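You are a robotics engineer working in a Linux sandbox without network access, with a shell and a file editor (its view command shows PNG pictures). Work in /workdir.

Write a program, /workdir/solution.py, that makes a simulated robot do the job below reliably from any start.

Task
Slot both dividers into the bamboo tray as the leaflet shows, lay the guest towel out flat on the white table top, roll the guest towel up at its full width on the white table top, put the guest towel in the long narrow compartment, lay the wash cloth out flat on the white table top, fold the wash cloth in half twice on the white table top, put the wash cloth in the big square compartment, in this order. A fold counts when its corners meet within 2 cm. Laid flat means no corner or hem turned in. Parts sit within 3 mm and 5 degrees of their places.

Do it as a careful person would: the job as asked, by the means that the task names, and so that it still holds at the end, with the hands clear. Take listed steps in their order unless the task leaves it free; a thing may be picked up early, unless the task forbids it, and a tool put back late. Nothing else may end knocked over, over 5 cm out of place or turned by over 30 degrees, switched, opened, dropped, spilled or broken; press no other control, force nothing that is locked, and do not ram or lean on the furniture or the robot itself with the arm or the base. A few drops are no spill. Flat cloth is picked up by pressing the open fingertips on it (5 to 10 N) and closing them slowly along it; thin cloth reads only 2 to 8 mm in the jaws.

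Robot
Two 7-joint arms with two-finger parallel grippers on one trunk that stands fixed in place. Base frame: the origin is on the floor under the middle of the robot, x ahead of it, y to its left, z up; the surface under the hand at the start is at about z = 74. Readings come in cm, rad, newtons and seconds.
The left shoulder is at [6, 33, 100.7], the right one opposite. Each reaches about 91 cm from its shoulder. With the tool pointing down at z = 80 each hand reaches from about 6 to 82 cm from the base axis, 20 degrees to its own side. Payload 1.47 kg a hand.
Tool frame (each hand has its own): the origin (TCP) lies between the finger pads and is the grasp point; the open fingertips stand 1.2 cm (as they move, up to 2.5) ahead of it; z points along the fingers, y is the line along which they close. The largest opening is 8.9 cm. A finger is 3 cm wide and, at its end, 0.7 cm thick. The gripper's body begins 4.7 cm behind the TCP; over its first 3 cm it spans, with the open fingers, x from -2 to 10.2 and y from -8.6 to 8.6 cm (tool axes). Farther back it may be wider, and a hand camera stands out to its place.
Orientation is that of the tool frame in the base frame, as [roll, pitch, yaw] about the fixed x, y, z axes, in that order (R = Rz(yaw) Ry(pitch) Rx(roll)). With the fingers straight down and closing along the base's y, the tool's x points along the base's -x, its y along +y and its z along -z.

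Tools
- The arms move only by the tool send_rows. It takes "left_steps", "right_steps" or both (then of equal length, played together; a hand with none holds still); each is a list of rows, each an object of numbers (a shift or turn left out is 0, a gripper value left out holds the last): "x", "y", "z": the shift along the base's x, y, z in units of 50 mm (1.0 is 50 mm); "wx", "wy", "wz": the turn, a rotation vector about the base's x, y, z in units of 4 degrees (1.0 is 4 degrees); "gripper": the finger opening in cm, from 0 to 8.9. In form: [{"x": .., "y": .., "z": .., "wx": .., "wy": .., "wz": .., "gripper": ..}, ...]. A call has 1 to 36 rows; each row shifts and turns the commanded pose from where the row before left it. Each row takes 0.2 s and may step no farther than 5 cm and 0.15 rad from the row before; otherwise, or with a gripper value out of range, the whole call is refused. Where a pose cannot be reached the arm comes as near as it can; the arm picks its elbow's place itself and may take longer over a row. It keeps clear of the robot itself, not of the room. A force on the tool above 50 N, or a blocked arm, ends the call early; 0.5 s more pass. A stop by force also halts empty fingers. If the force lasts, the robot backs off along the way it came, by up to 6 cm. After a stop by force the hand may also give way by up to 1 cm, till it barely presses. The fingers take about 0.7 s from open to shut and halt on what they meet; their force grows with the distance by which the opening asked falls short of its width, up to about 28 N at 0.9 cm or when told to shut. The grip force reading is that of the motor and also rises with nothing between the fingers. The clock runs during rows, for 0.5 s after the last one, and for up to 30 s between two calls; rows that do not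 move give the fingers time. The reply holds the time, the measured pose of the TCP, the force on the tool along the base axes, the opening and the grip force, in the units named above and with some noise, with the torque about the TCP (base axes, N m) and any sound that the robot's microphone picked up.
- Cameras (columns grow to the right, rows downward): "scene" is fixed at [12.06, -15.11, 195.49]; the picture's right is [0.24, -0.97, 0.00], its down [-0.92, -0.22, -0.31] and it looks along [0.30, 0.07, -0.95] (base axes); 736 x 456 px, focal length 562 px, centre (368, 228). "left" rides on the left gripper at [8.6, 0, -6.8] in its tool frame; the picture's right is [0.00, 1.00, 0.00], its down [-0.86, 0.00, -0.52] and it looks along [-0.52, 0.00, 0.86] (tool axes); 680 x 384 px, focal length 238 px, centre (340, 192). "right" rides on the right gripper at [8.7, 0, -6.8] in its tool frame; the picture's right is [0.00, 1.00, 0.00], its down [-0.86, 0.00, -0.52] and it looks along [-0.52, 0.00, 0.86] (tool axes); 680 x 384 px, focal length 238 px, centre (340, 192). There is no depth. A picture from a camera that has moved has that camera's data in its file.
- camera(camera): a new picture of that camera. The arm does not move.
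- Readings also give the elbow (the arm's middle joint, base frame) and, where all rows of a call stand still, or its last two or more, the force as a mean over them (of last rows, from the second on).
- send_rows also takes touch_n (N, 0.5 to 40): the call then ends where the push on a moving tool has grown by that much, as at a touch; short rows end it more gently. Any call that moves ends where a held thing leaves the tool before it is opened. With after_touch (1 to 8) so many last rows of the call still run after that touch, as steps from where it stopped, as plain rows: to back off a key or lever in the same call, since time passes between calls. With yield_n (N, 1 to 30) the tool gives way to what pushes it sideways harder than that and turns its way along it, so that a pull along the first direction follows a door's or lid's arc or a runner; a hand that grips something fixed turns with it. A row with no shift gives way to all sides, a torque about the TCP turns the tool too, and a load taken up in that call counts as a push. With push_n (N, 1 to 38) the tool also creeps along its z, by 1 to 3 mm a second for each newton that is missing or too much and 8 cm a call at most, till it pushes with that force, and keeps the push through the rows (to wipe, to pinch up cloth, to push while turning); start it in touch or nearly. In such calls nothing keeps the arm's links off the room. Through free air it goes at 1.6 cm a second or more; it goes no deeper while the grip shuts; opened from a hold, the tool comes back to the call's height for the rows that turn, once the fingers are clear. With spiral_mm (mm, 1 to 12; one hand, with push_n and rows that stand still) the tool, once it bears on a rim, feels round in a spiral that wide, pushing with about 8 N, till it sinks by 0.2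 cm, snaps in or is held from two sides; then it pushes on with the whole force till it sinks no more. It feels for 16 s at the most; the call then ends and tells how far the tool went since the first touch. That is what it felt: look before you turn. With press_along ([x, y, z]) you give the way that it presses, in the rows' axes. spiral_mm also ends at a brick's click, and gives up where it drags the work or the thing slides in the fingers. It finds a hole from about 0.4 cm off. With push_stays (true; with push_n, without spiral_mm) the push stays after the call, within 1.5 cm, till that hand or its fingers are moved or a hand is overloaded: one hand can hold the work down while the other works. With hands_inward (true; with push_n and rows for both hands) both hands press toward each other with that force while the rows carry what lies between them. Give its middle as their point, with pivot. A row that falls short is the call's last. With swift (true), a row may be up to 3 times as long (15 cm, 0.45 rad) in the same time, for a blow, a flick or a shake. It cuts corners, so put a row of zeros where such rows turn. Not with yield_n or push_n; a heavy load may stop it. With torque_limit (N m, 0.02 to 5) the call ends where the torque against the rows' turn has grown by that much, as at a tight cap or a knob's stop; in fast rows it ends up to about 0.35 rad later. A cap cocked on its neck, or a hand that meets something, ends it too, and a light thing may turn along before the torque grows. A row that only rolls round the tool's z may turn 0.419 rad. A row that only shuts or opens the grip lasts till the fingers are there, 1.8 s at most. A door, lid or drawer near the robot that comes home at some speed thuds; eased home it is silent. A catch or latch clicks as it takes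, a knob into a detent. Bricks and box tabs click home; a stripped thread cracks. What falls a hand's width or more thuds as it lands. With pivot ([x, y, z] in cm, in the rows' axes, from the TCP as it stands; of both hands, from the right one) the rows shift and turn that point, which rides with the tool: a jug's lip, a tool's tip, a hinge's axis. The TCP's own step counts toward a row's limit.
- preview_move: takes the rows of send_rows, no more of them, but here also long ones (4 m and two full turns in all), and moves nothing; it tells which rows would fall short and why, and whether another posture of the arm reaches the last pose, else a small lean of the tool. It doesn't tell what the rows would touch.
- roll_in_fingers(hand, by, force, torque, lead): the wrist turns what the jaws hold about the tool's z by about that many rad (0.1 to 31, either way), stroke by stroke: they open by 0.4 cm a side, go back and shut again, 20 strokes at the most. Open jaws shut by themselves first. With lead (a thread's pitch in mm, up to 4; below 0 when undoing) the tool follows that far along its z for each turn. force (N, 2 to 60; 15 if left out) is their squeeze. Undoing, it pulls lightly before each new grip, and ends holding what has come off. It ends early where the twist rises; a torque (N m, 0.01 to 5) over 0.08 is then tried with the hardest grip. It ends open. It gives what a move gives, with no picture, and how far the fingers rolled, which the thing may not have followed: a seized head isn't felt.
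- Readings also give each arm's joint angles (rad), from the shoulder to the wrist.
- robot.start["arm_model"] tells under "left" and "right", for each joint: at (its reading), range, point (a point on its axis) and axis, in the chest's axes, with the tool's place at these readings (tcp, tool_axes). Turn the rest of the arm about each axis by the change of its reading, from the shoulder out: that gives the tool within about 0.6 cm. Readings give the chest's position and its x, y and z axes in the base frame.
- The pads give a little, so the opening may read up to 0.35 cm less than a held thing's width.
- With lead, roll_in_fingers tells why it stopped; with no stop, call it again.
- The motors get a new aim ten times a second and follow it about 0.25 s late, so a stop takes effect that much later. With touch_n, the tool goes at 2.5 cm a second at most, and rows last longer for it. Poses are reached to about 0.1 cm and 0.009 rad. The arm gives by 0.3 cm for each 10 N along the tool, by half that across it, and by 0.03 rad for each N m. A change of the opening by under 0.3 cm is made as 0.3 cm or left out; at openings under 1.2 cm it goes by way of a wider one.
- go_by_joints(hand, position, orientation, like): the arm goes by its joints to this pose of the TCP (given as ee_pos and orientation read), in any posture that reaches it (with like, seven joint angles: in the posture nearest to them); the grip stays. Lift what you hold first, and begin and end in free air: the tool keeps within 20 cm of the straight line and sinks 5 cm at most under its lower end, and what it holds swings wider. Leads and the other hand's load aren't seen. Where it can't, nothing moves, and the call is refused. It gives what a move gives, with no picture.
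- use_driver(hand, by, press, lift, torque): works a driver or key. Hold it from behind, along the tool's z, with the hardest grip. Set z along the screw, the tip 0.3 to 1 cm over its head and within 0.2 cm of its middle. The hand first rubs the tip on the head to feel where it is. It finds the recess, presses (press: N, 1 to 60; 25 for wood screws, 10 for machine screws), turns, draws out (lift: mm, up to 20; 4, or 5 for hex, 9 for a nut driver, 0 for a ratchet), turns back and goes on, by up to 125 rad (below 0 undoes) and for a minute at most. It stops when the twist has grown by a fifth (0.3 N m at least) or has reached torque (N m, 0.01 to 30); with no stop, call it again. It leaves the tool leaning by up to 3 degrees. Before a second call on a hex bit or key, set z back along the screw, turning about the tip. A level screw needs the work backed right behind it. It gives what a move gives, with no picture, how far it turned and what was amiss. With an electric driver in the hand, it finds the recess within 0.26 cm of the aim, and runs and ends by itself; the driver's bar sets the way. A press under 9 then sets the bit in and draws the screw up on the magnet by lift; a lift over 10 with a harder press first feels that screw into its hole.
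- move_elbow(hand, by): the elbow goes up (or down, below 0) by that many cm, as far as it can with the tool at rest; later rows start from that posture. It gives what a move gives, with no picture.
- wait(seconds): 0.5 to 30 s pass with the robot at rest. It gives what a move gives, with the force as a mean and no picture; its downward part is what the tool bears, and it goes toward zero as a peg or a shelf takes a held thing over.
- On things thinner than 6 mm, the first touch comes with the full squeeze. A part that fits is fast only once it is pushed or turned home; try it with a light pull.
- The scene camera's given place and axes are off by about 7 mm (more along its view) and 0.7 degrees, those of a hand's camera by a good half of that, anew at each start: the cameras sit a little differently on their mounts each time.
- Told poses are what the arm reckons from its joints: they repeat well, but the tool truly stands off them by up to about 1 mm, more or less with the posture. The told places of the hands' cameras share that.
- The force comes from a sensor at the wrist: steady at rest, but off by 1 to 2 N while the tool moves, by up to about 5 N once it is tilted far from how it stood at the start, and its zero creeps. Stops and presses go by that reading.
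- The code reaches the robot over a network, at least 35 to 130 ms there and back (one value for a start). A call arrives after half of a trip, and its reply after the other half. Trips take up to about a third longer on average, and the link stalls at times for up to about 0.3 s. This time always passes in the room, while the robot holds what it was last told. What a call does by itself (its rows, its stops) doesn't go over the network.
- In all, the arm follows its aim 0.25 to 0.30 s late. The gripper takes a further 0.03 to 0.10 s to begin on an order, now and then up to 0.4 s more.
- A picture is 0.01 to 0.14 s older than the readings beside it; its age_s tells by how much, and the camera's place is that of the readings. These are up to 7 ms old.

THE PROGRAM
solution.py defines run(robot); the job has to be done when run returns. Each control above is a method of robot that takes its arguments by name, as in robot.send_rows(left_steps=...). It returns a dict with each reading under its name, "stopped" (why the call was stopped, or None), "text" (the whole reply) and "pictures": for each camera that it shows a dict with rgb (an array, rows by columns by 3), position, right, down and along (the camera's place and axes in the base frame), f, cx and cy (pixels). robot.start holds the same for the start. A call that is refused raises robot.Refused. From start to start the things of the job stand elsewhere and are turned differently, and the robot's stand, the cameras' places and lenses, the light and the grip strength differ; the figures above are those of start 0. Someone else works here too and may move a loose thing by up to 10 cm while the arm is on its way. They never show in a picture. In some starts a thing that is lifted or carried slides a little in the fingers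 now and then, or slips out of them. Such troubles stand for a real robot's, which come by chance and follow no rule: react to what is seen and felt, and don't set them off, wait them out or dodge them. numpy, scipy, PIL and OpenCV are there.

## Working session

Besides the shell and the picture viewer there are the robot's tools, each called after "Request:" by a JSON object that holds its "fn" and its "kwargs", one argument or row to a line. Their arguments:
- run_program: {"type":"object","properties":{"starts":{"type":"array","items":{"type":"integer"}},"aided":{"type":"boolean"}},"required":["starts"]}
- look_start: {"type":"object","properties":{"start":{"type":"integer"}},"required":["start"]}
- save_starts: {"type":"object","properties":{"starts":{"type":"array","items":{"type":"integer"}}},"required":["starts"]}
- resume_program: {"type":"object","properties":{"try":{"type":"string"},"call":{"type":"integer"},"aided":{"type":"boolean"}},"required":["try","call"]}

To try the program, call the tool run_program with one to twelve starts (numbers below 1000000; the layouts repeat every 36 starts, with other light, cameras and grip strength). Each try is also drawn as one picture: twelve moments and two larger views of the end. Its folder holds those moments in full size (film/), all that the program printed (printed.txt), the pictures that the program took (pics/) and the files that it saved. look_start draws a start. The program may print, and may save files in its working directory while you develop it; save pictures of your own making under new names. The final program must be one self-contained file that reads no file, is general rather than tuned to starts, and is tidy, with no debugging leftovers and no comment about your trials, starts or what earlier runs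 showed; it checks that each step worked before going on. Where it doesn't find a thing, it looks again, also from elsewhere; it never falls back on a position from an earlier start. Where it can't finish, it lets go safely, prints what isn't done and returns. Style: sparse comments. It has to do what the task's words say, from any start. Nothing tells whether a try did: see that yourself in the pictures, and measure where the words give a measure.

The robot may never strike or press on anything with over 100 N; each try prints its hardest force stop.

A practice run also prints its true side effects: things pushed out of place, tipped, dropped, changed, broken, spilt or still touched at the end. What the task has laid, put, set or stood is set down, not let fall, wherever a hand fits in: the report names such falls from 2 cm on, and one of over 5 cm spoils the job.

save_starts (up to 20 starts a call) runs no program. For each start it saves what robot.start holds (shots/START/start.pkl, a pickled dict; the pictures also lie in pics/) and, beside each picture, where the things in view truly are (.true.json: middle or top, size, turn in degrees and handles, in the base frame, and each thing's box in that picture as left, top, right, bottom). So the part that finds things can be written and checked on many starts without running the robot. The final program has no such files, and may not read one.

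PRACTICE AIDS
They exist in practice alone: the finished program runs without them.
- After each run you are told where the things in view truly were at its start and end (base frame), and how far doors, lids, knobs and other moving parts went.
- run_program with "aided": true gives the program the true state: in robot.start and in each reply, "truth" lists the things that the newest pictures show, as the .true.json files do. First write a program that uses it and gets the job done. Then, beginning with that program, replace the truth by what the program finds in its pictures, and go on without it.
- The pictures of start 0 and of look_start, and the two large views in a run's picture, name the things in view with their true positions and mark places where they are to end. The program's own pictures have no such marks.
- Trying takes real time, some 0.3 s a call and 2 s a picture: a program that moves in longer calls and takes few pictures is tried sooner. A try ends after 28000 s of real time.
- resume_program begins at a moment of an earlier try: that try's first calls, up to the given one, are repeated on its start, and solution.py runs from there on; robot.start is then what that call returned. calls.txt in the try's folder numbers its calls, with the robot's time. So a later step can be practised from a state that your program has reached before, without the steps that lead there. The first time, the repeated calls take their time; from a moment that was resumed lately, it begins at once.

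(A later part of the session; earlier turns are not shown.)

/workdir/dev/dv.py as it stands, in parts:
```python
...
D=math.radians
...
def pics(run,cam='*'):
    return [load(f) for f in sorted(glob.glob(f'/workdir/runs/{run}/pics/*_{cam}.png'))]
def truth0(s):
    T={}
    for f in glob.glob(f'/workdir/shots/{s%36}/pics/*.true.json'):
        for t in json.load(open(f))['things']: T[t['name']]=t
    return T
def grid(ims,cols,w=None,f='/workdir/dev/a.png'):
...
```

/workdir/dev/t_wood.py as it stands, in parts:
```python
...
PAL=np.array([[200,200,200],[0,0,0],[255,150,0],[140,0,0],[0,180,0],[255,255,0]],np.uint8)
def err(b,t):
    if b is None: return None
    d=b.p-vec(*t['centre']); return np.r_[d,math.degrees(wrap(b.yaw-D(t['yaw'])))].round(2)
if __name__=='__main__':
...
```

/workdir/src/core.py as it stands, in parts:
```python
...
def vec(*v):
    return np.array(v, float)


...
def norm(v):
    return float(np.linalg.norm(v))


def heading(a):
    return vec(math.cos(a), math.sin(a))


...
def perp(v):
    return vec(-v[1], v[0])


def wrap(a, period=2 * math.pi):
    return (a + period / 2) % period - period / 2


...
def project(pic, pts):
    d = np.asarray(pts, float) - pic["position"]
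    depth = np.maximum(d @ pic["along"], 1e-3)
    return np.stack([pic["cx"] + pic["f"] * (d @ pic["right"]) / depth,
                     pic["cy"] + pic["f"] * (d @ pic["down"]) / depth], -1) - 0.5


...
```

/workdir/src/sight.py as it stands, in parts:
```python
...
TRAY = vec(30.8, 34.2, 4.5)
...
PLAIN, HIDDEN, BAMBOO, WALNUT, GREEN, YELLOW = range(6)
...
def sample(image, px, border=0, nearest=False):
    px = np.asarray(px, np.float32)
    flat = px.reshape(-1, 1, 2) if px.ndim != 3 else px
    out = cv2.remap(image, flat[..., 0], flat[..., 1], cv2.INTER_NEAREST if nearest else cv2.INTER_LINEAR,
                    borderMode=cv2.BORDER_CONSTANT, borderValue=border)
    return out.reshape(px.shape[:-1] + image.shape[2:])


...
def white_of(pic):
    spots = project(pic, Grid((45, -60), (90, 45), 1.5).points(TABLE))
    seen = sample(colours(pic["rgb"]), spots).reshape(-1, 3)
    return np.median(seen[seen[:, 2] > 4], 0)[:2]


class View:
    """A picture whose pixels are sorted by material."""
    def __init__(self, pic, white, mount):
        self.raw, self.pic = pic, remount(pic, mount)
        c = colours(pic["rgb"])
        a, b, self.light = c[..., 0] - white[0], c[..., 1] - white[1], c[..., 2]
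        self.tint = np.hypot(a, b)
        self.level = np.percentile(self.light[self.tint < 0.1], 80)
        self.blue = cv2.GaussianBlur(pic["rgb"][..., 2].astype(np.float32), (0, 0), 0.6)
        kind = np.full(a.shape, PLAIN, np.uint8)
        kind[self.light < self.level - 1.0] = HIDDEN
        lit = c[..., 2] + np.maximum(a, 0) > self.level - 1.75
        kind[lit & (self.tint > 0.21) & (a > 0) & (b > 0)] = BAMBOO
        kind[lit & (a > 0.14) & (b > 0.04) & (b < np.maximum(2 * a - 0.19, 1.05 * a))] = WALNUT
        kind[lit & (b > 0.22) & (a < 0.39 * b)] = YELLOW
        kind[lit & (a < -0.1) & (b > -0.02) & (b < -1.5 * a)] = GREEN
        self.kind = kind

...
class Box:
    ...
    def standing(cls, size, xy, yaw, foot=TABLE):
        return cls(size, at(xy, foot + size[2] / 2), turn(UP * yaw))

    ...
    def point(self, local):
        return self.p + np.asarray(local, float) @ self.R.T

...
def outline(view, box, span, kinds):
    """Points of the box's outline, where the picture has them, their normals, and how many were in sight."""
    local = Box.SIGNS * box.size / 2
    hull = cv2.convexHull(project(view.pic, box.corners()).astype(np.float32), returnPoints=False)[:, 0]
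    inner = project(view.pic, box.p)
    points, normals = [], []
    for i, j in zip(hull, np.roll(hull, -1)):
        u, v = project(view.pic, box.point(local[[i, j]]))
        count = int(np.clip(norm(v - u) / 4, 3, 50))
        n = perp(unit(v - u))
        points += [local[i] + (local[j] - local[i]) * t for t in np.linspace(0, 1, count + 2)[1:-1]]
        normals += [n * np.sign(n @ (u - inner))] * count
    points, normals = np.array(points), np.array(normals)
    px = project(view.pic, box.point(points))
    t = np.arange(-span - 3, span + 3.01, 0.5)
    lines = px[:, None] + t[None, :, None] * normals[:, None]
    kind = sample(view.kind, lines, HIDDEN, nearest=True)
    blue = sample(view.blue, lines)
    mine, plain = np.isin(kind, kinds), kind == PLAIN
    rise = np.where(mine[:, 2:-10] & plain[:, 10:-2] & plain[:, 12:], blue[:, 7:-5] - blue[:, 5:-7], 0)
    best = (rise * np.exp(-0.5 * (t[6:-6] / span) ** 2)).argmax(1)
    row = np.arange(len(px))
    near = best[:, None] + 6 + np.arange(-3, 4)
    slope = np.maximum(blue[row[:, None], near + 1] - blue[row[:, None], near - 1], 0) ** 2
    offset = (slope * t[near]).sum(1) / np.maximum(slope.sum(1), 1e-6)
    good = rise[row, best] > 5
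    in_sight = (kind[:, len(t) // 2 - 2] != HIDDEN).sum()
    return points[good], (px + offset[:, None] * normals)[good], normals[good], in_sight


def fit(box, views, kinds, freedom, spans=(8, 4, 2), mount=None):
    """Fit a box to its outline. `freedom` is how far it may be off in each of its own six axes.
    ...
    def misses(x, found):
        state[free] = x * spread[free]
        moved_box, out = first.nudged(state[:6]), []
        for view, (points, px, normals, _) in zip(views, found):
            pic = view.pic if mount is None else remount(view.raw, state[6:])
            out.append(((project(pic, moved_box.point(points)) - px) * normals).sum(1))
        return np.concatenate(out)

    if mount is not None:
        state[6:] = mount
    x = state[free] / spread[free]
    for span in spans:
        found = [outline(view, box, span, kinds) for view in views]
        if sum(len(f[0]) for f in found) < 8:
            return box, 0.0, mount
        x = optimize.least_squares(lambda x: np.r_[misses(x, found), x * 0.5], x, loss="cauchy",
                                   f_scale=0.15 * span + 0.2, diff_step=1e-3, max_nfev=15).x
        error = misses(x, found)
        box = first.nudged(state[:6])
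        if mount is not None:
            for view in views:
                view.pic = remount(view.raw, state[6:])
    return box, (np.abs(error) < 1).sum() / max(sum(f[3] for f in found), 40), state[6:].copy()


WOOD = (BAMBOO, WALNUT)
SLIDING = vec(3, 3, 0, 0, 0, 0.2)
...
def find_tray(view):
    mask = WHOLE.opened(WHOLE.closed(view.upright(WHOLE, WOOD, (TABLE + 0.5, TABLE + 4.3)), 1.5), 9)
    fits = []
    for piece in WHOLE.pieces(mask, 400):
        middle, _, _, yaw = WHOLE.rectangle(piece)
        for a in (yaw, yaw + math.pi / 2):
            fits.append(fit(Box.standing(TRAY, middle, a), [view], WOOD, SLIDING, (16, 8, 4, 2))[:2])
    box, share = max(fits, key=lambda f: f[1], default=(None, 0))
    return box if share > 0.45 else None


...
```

View /workdir/dev/a.png

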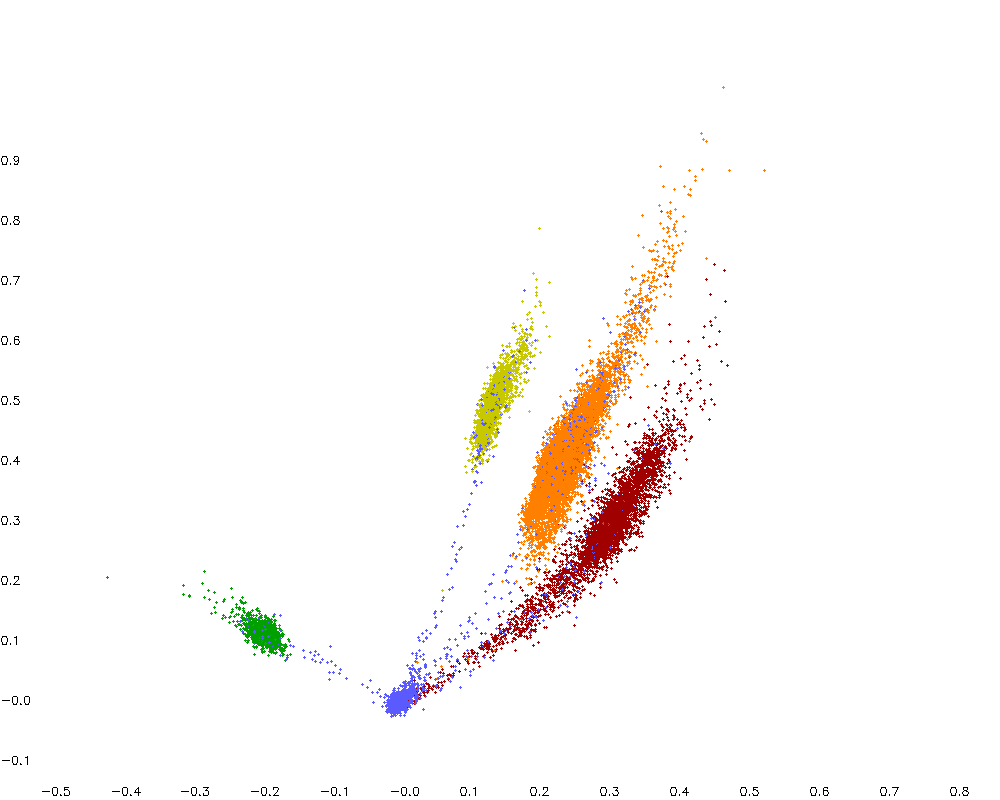

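```bash
cd /workdir; cat > /tmp/a.py <<'E'
import sys; sys.path.insert(0,'/workdir/dev')
from t_wood import *
def draw(v,box,kinds,span=6):
    im=(v.pic['rgb']*.6+PAL[v.kind]*.4).astype(np.uint8)
    pts,px,n,k=outline(v,box,span,kinds); u=project(v.pic,box.point(pts))
    for a,b in zip(u,px): cv2.line(im,tuple(a.round().astype(int)),tuple((a+(b-a)*10).round().astype(int)),(0,0,255),1)
    return im
ims=[]
for s in (1,4):
    T=truth0(s); P=pics(f'022_start{s}','right')[1:]
    w=white_of(P[0]); V=[View(p,w,np.zeros(6)) for p in P]; t=T['bamboo tray']
    tray=Box.standing(TRAY,t['centre'],D(t['yaw']))
    tray,sh,m=fit(tray,V[:5],WOOD,SLIDING,(14,7,4,2,2),np.zeros(6)); print(err(tray,t),m,sh,[p['age_s'] for p in P])
    ims+=[draw(v,tray,WOOD) for v in V[:5]]
grid(ims[:9],3,600)
E
python3 /tmp/a.py
```

```text
[ 0.18 -0.07  0.05  0.63] [ 0.4  -0.04  0.78  0.    0.01 -0.01] 0.8410672853828306 [0.04, 0.031, 0.024, 0.033, 0.037, 0.031, 0.026]
[0.12 0.04 0.05 0.58] [ 0.35  0.01 -0.61 -0.    0.   -0.01] 0.8719153936545241 [0.115, 0.101, 0.098, 0.119, 0.101, 0.097, 0.117]
```

View /workdir/dev/a.png

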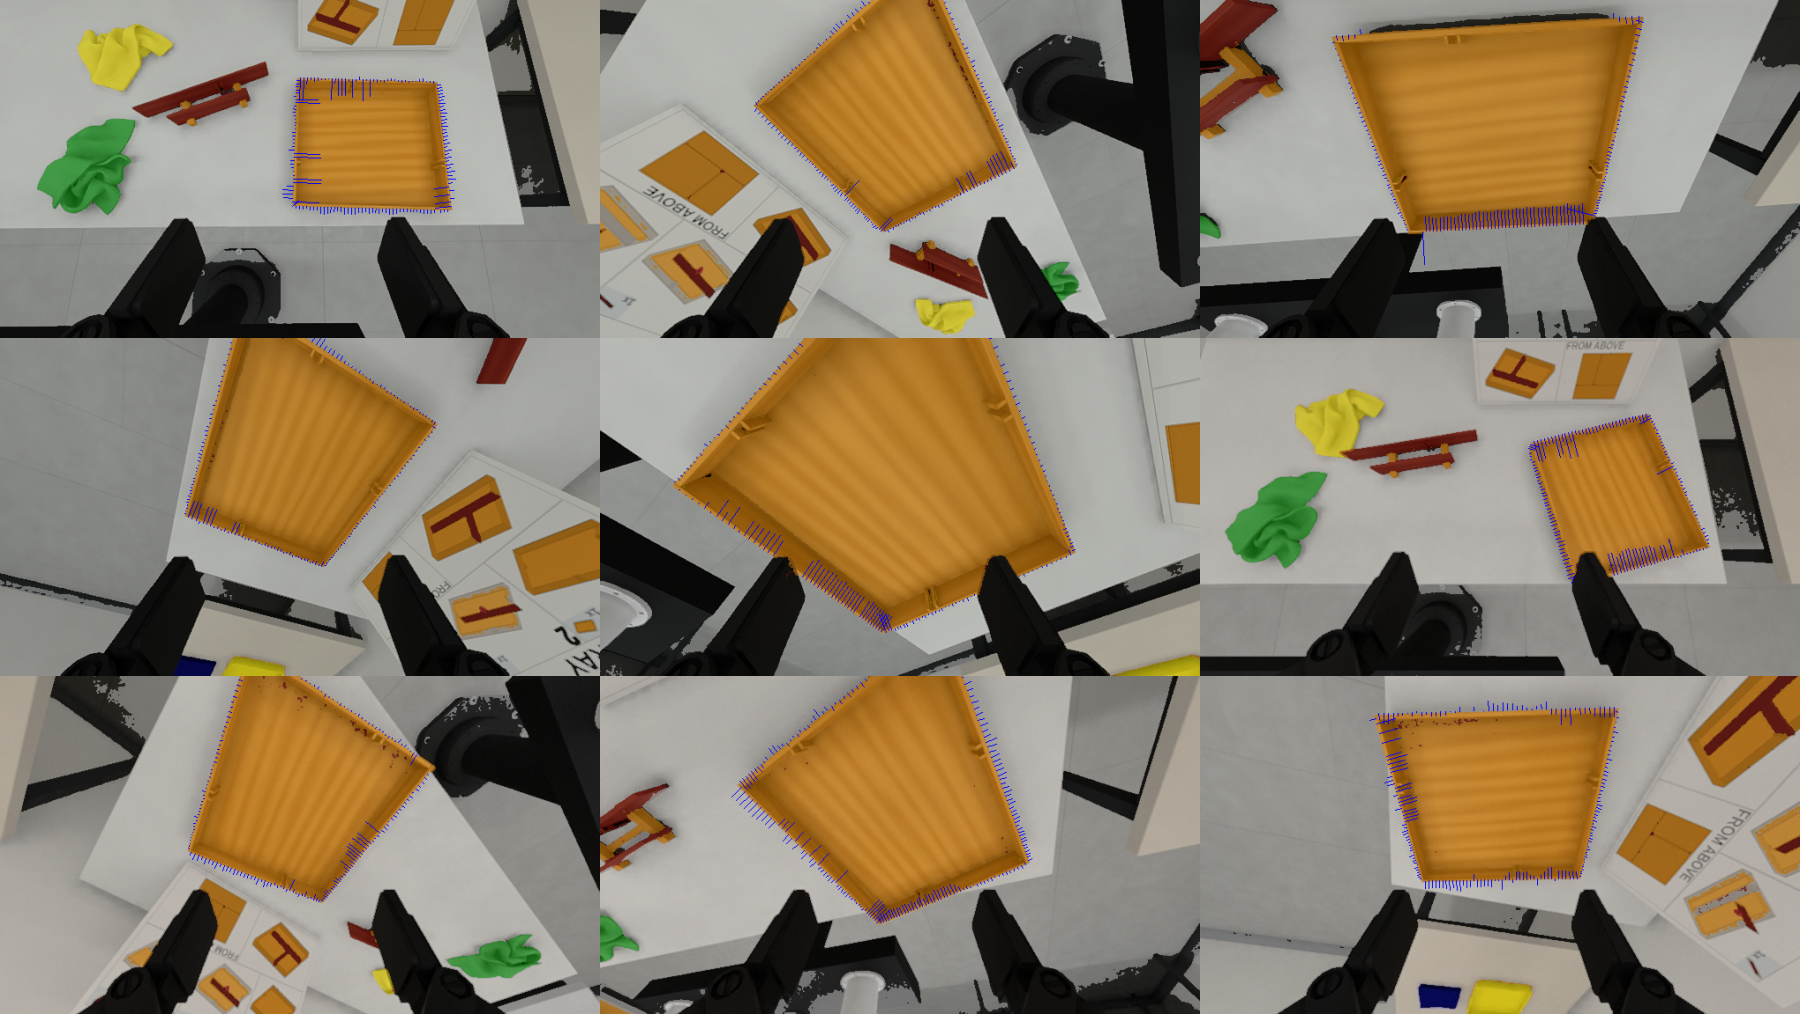

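```bash
cd /workdir; python3 - <<'E'
s=open('src/sight.py').read()
s=s.replace('''        self.blue = cv2.GaussianBlur(pic["rgb"][..., 2].astype(np.float32), (0, 0), 0.6)
''','''        rgb = cv2.GaussianBlur(pic["rgb"].astype(np.float32), (0, 0), 0.6)
        self.warmth = rgb[..., 0] - rgb[..., 2] * np.float32(math.exp(white.sum()))
''')
a=s.index('    blue = sample(view.blue'); b=s.index('    in_sight =')
s=s[:a]+'''    warmth = sample(view.warmth, lines)
    fall = np.pad(warmth[:, :-2] - warmth[:, 2:], ((0, 0), (1, 1))).clip(0)
    mine, plain = np.isin(kind, kinds), kind == PLAIN
    edge = np.where(mine[:, 2:-10] & plain[:, 11:-1] & plain[:, 12:], fall[:, 6:-6], 0)
    best = (edge * np.exp(-0.5 * (t[6:-6] / span) ** 2)).argmax(1)
    row = np.arange(len(px))
    near = best[:, None] + 6 + np.arange(-4, 5)
    weight = fall[row[:, None], near] ** 2
    offset = (weight * t[near]).sum(1) / np.maximum(weight.sum(1), 1e-6)
    good = edge[row, best] > 3
'''+s[b:]
s=s.replace(', diff_step=1e-3, max_nfev=15',', max_nfev=20')
open('src/sight.py','w').write(s)
E
python3 /tmp/a.py; python3 dev/t_wood.py | cut -c1-200;python3 /tmp/a.py
```

```text
[ 0.15 -0.07  0.05  0.12] [0.46 0.01 0.77 0.01 0.01 0.  ] 0.9454123112659698 [0.04, 0.031, 0.024, 0.033, 0.037, 0.031, 0.026]
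[0.07 0.02 0.05 0.42] [ 0.33 -0.22 -0.58 -0.    0.   -0.01] 0.9506462984723855 [0.115, 0.101, 0.098, 0.119, 0.101, 0.097, 0.117]
1 edges [-0.75  1.  ] coarse [  -0.24    0.64    0.05 -179.68]
  fine [ 0.15 -0.07  0.05  0.12] 0.95 [0.46 0.01 0.77 0.4  0.31 0.18] conf 7.0 singles [0.02 0.03 0.  ]
   long divider [  0.74   0.35  -0.38 179.85] [  4.49  -6.41 -12.1  179.73] [  0.57   0.04  -0.15 179.71] conf 8.4 -> [ 0.63  0.08 -0.14 -0.26] 0.8
   short divider None [  0.04   0.03   0.04 179.82] [  0.11  -0.1    0.03 179.74] -> [  0.1   -0.09   0.05 179.76] 0.63
  t 0.7
4 edges [-1.    0.75] coarse None
[ 0.15 -0.07  0.05  0.12] [0.46 0.01 0.77 0.01 0.01 0.  ] 0.9454123112659698 [0.04, 0.031, 0.024, 0.033, 0.037, 0.031, 0.026]
[0.07 0.02 0.05 0.42] [ 0.33 -0.22 -0.58 -0.    0.   -0.01] 0.9506462984723855 [0.115, 0.101, 0.098, 0.119, 0.101, 0.097, 0.117]Traceback (most recent call last):
  File "/workdir/dev/t_wood.py", line 16, in <module>
    tray,sh,m=fit(tray,V[:5],WOOD,SLIDING,(14,7,4,2,2),np.zeros(6))
              ~~~^^^^^^^^^^^^^^^^^^^^^^^^^^^^^^^^^^^^^^^^^^^^^^^^^^
  File "/workdir/src/sight.py", line 198, in fit
    found = [outline(view, box, span, kinds) for view in views]
             ~~~~~~~^^^^^^^^^^^^^^^^^^^^^^^^
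  File "/workdir/src/sight.py", line 148, in outline
    local = Box.SIGNS * box.size / 2
                        ^^^^^^^^
AttributeError: 'NoneType' object has no attribute 'size'
```

View /workdir/dev/a.png

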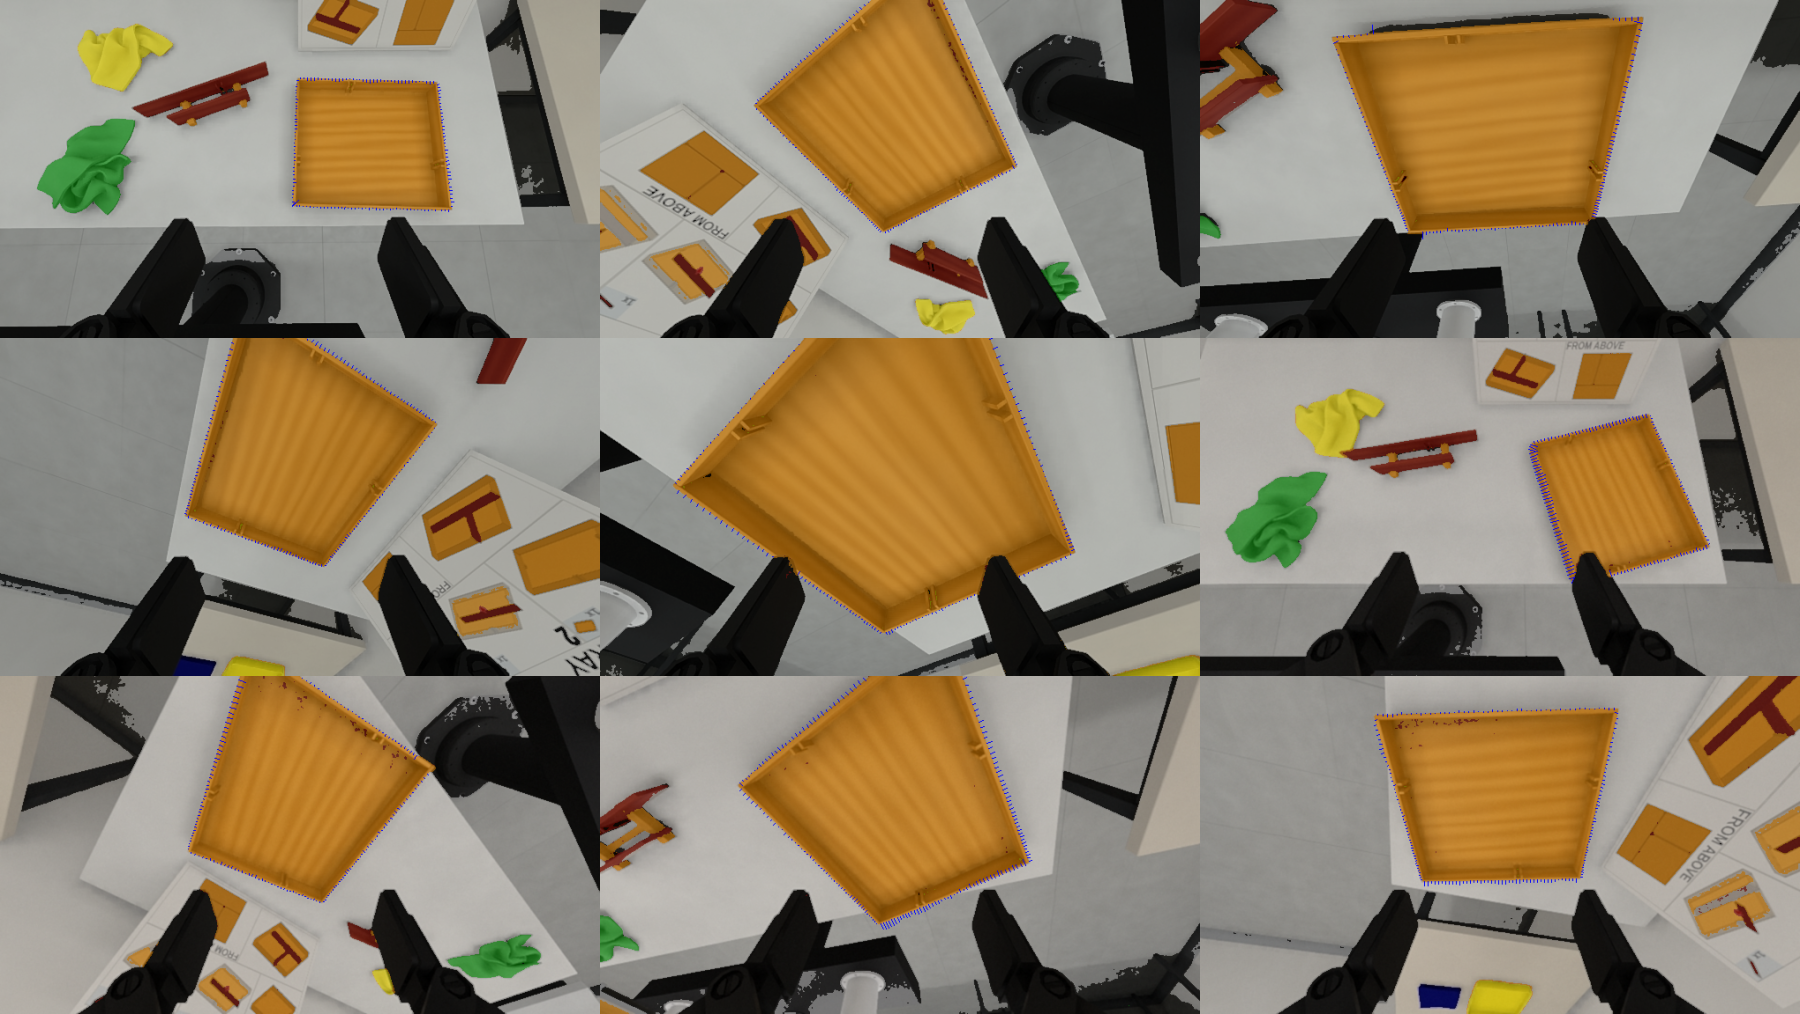

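```bash
cd /workdir; python3 - <<'E'
s=open('src/sight.py').read()
a=s.index('        x = optimize.least_squares'); b=s.index('        error = misses(x, found)\n')
s=s[:a]+'''        for _ in range(4):
            error = misses(x, found)
            J = np.stack([misses(x + 1e-3 * e, found) - error for e in np.eye(len(x))], 1) * 1e3
            weight = 1 / (1 + (error / (0.25 * span)) ** 2)
            x = x - np.linalg.solve(J.T * weight @ J + np.eye(len(x)), J.T * weight @ error + x)
'''+s[b:]
s=s.replace('count = int(np.clip(norm(v - u) / 4, 3, 50))','count = int(np.clip(norm(v - u) / 4, 5, 40))')
s=s.replace('np.linspace(0, 1, count + 2)[1:-1]]','np.linspace(0, 1, count + 4)[2:-2]]')
s=s.replace('fits.append(fit(Box.standing(TRAY, middle, a), [view], WOOD, SLIDING, (16, 8, 4, 2))[:2])','fits.append(fit(Box.standing(TRAY, middle, a), [view], WOOD, vec(3, 3, 0.3, 0.01, 0.01, 0.2), (16, 8, 4))[:2])')
s=s.replace('    return box if share > 0.45 else None','    return Box.standing(TRAY, box.p, box.yaw) if share > 0.45 else None')
open('src/sight.py','w').write(s)
s=open('dev/t_wood.py').read()
s=s.replace("return np.r_[d,math.degrees(wrap(b.yaw-D(t['yaw'])))].round(2)","""e=math.degrees(wrap(b.yaw-D(t['yaw']))); a=D(t['yaw'])
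    if t['name'][0]=='l': d[:2]-=perp(heading(a))*.4
    return str(np.r_[d[:2]@heading(a),d[:2]@perp(heading(a)),d[2],wrap(e,180)].round(2)).replace('  ',' ')+('R' if abs(e)>90 else '')""")
open('dev/t_wood.py','w').write(s)
E
python3 dev/t_wood.py | sed 's/  */ /g' | cut -c1-200
```

```text
1 edges [-0.75 1. ] coarse [-0.29 0.64 0.05 0.33]R
 fine [ 0.15 -0.07 0.05 0.15] 0.95 [0.47 0.01 0.77 0.4 0.31 0.16] conf 7.0 singles [0.02 0.03 0. ]
 long divider [-0.05 0.33 -0.29 -0.19]R [ 0.29 0.17 -0.33 -0.2 ]R [ 0.18 0.14 -0.12 -0.27]R conf 8.4 -> [ 0.16 0.2 -0.12 -0.25] 0.78
 short divider None [-0.01 0.03 -0.02 -0.1 ]R [ 0.13 0.07 0.03 -0.24]R -> [ 0.12 0.05 0.06 -0.23]R 0.67
 t 0.6
4 edges [-1. 0.75] coarse [-0.13 0.12 0.05 0.06]R
 fine [-0. 0.07 0.05 0.42] 0.96 [ 0.33 -0.2 -0.58 -0.22 0. -0.32] conf 22.6 singles [0.03 0.09 0. ]
 long divider [-0.28 -0.19 -0.31 0.4 ]R [-0.09 -0.03 -0.11 0.67]R [ 0.22 -0.08 -0.32 0.8 ]R conf 9.4 -> [ 0.1 0.02 -0.37 0.65] 0.76
 short divider [-0.28 0.05 -0.35 0.2 ]R [-0.03 -0.05 -0.14 0.6 ]R [ 0.09 -0. -0.09 0.48]R -> [ 0.07 -0.03 -0.02 0.52]R 0.63
 t 0.5
9 edges [-1. 1.75] coarse [0.38 0.48 0.05 0.39]
 fine [ 0.03 -0.09 0.05 0.41] 0.95 [ 0.27 0.73 -0.33 0.02 0.02 -0.46] conf 20.4 singles [0.02 0.07 0. ]
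 long divider [-0.15 -0.02 -0.4 0.4 ]R [-0.01 -0.16 0. 0.4 ]R [-0. -0.17 -0.27 0.38]R conf 10.2 -> [-0.03 -0.1 -0.29 0.47] 0.74
 short divider [-0.29 0.05 -0.35 -0.04]R [-0.07 -0.17 -0.09 0.43]R [ 0.01 -0.19 -0.17 0.39]R -> [-0.01 -0.14 -0.21 0.43]R 0.75
 t 0.5
11 edges [-1.25 1.25] coarse [-0.45 0.03 0.05 0.12]
 fine [ 0.06 0.12 0.05 -0.2 ] 0.94 [-0.13 0.42 0.79 0.23 -0.1 0.09] conf 17.5 singles [0.01 0.07 0. ]
 long divider [-0.24 -0.22 -0.27 0.6 ]R [-0.04 -0.32 -0.03 0.48]R [-0.03 -0.36 -0.2 0.64]R conf 9.1 -> [-0.16 -0.26 -0.26 0.55] 0.75
 short divider [-0.32 -0.17 -0.33 0.24]R [-0.01 -0.35 -0.05 0.51]R [-0.04 -0.36 -0.08 0.63]R -> [-0.03 -0.35 -0.09 0.62]R 0.64
 t 0.5
13 edges [-1.5 2. ] coarse [-0.06 0.08 0.05 -0.45]
 fine [-0. -0.06 0.05 -0.19] 0.99 [-0.13 0.16 -0.06 -0.04 0.16 -0.42] conf 20.1 singles [0.01 0.02 0. ]
 long divider [-0.1 0.02 -0.15 -0.09]R [-0.08 0.06 0.07 -0.08]R [-0.06 -0.02 -0.05 -0.13]R conf 10.0 -> [-0.02 0.08 -0.12 -0.08] 0.74
 short divider [-0.21 0.08 -0.25 -0.2 ]R [-0.12 0.01 0.01 -0.03]R [-0.13 -0. 0.07 -0.1 ]R -> [-0.12 0.01 0.06 -0.07]R 0.65
 t 0.5
17 edges [-1. 0.] coarse [ 0.27 0.04 0.05 -0.24]R
 fine [ 0.06 -0. 0.05 -0.03] 0.95 [ 0.02 0.1 -1.02 -0. 0.01 -0.19] conf 16.8 singles [0.08 0.03 0. ]
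 long divider [ 0.08 0.02 -0.07 -0.84] [-0.07 -0.03 0.08 -0.33] [-0.05 0.04 -0.09 -0.35] conf 1.8 -> [-0.08 -0.03 -0.23 -0.29] 0.89
 short divider [-0.41 0.24 -0.27 0.64]R None None -> [-0.02 -0.29 -0.29 0.35]R 0.33
 t 0.5
22 edges [-1.5 1.75] coarse [ 0.03 0.07 0.05 -0.28]R
 fine [-0.03 0.01 0.05 0.33] 0.96 [ 0.3 0.4 0.41 0.04 -0.16 -0.61] conf 17.4 singles [0.04 0.05 0. ]
 long divider [-0.03 0.03 -0.08 0.21] [-0.01 0. 0.09 0.54] [-0.05 0.02 -0.04 0.58] conf 1.2 -> [-0.09 -0.01 -0.11 0.59]R 0.93
 short divider [-0.22 0.09 -0.34 0.23]R [ 0.09 -0.18 -0.28 0.42]R None -> [ 0.05 -0.16 -0.12 0.46]R 0.76
 t 0.5
26 edges [-1.5 2. ] coarse [0.46 0.34 0.05 0.39]R
 fine [-0.08 0.1 0.05 0.58] 0.94 [ 0.38 0.22 -0.98 -0.17 -0.15 -0.05] conf 15.3 singles [0.05 0.04 0. ]
 long divider [-0.14 -0.08 -0.08 -0.26]R [-0.11 -0.04 0.03 0.13]R [-0.04 -0.02 -0.07 0. ]R conf 17.6 -> [-0.03 0.01 -0.12 0.11] 0.9
 short divider [-0.21 -0.05 -0.3 0.26]R [ 0.09 -0.25 -0.35 0.37]R None -> [ 0.09 -0.21 -0.19 0.36]R 0.52
 t 0.5
28 edges [-1.75 1.25] coarse [ 0.09 -0.9 0.05 -0.01]R
 fine [ 0.08 -0.1 0.05 0.13] 0.98 [ 0.22 -0.1 0.8 0.49 -0.03 -0.22] conf 21.6 singles [0.03 0.09 0. ]
 long divider [ 0.05 -0.08 -0.31 0.42]R [-0.2 -0.06 -0.26 0.24]R [-0.04 -0.21 -0.2 0.14]R conf 17.5 -> [-0.25 -0.04 -0.38 0.25] 0.71
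 short divider [ 0.07 0.06 -0.19 0.43]R [ 0.09 -0.16 -0.06 0.26]R [ 0.1 -0.19 -0.02 0.36]R -> [ 0.09 -0.18 -0.03 0.31]R 0.62
 t 0.5
33 edges [-1. 1.25] coarse [ 0.28 -0.21 0.05 0.81]
 fine [-0.21 -0.06 0.05 0.2 ] 0.94 [-0.09 -0.54 -0.19 -0.22 0.35 0.57] conf 28.8 singles [0.06 0.05 0. ]
 long divider [-0.23 0.33 -0.26 -0.08]R [-0.02 0.27 0.09 0.07]R [ 0.05 0.16 -0.15 0.02]R conf 33.9 -> [ 0.02 0.19 -0.08 -0.08] 0.74
 short divider [-0.48 0.58 -0.27 0.47]R [-0.03 0.11 -0.02 -0.16]R [-0.03 0.2 0.04 -0.1 ]R -> [-0.02 0.16 0.1 -0.12]R 0.61
 t 0.5
```

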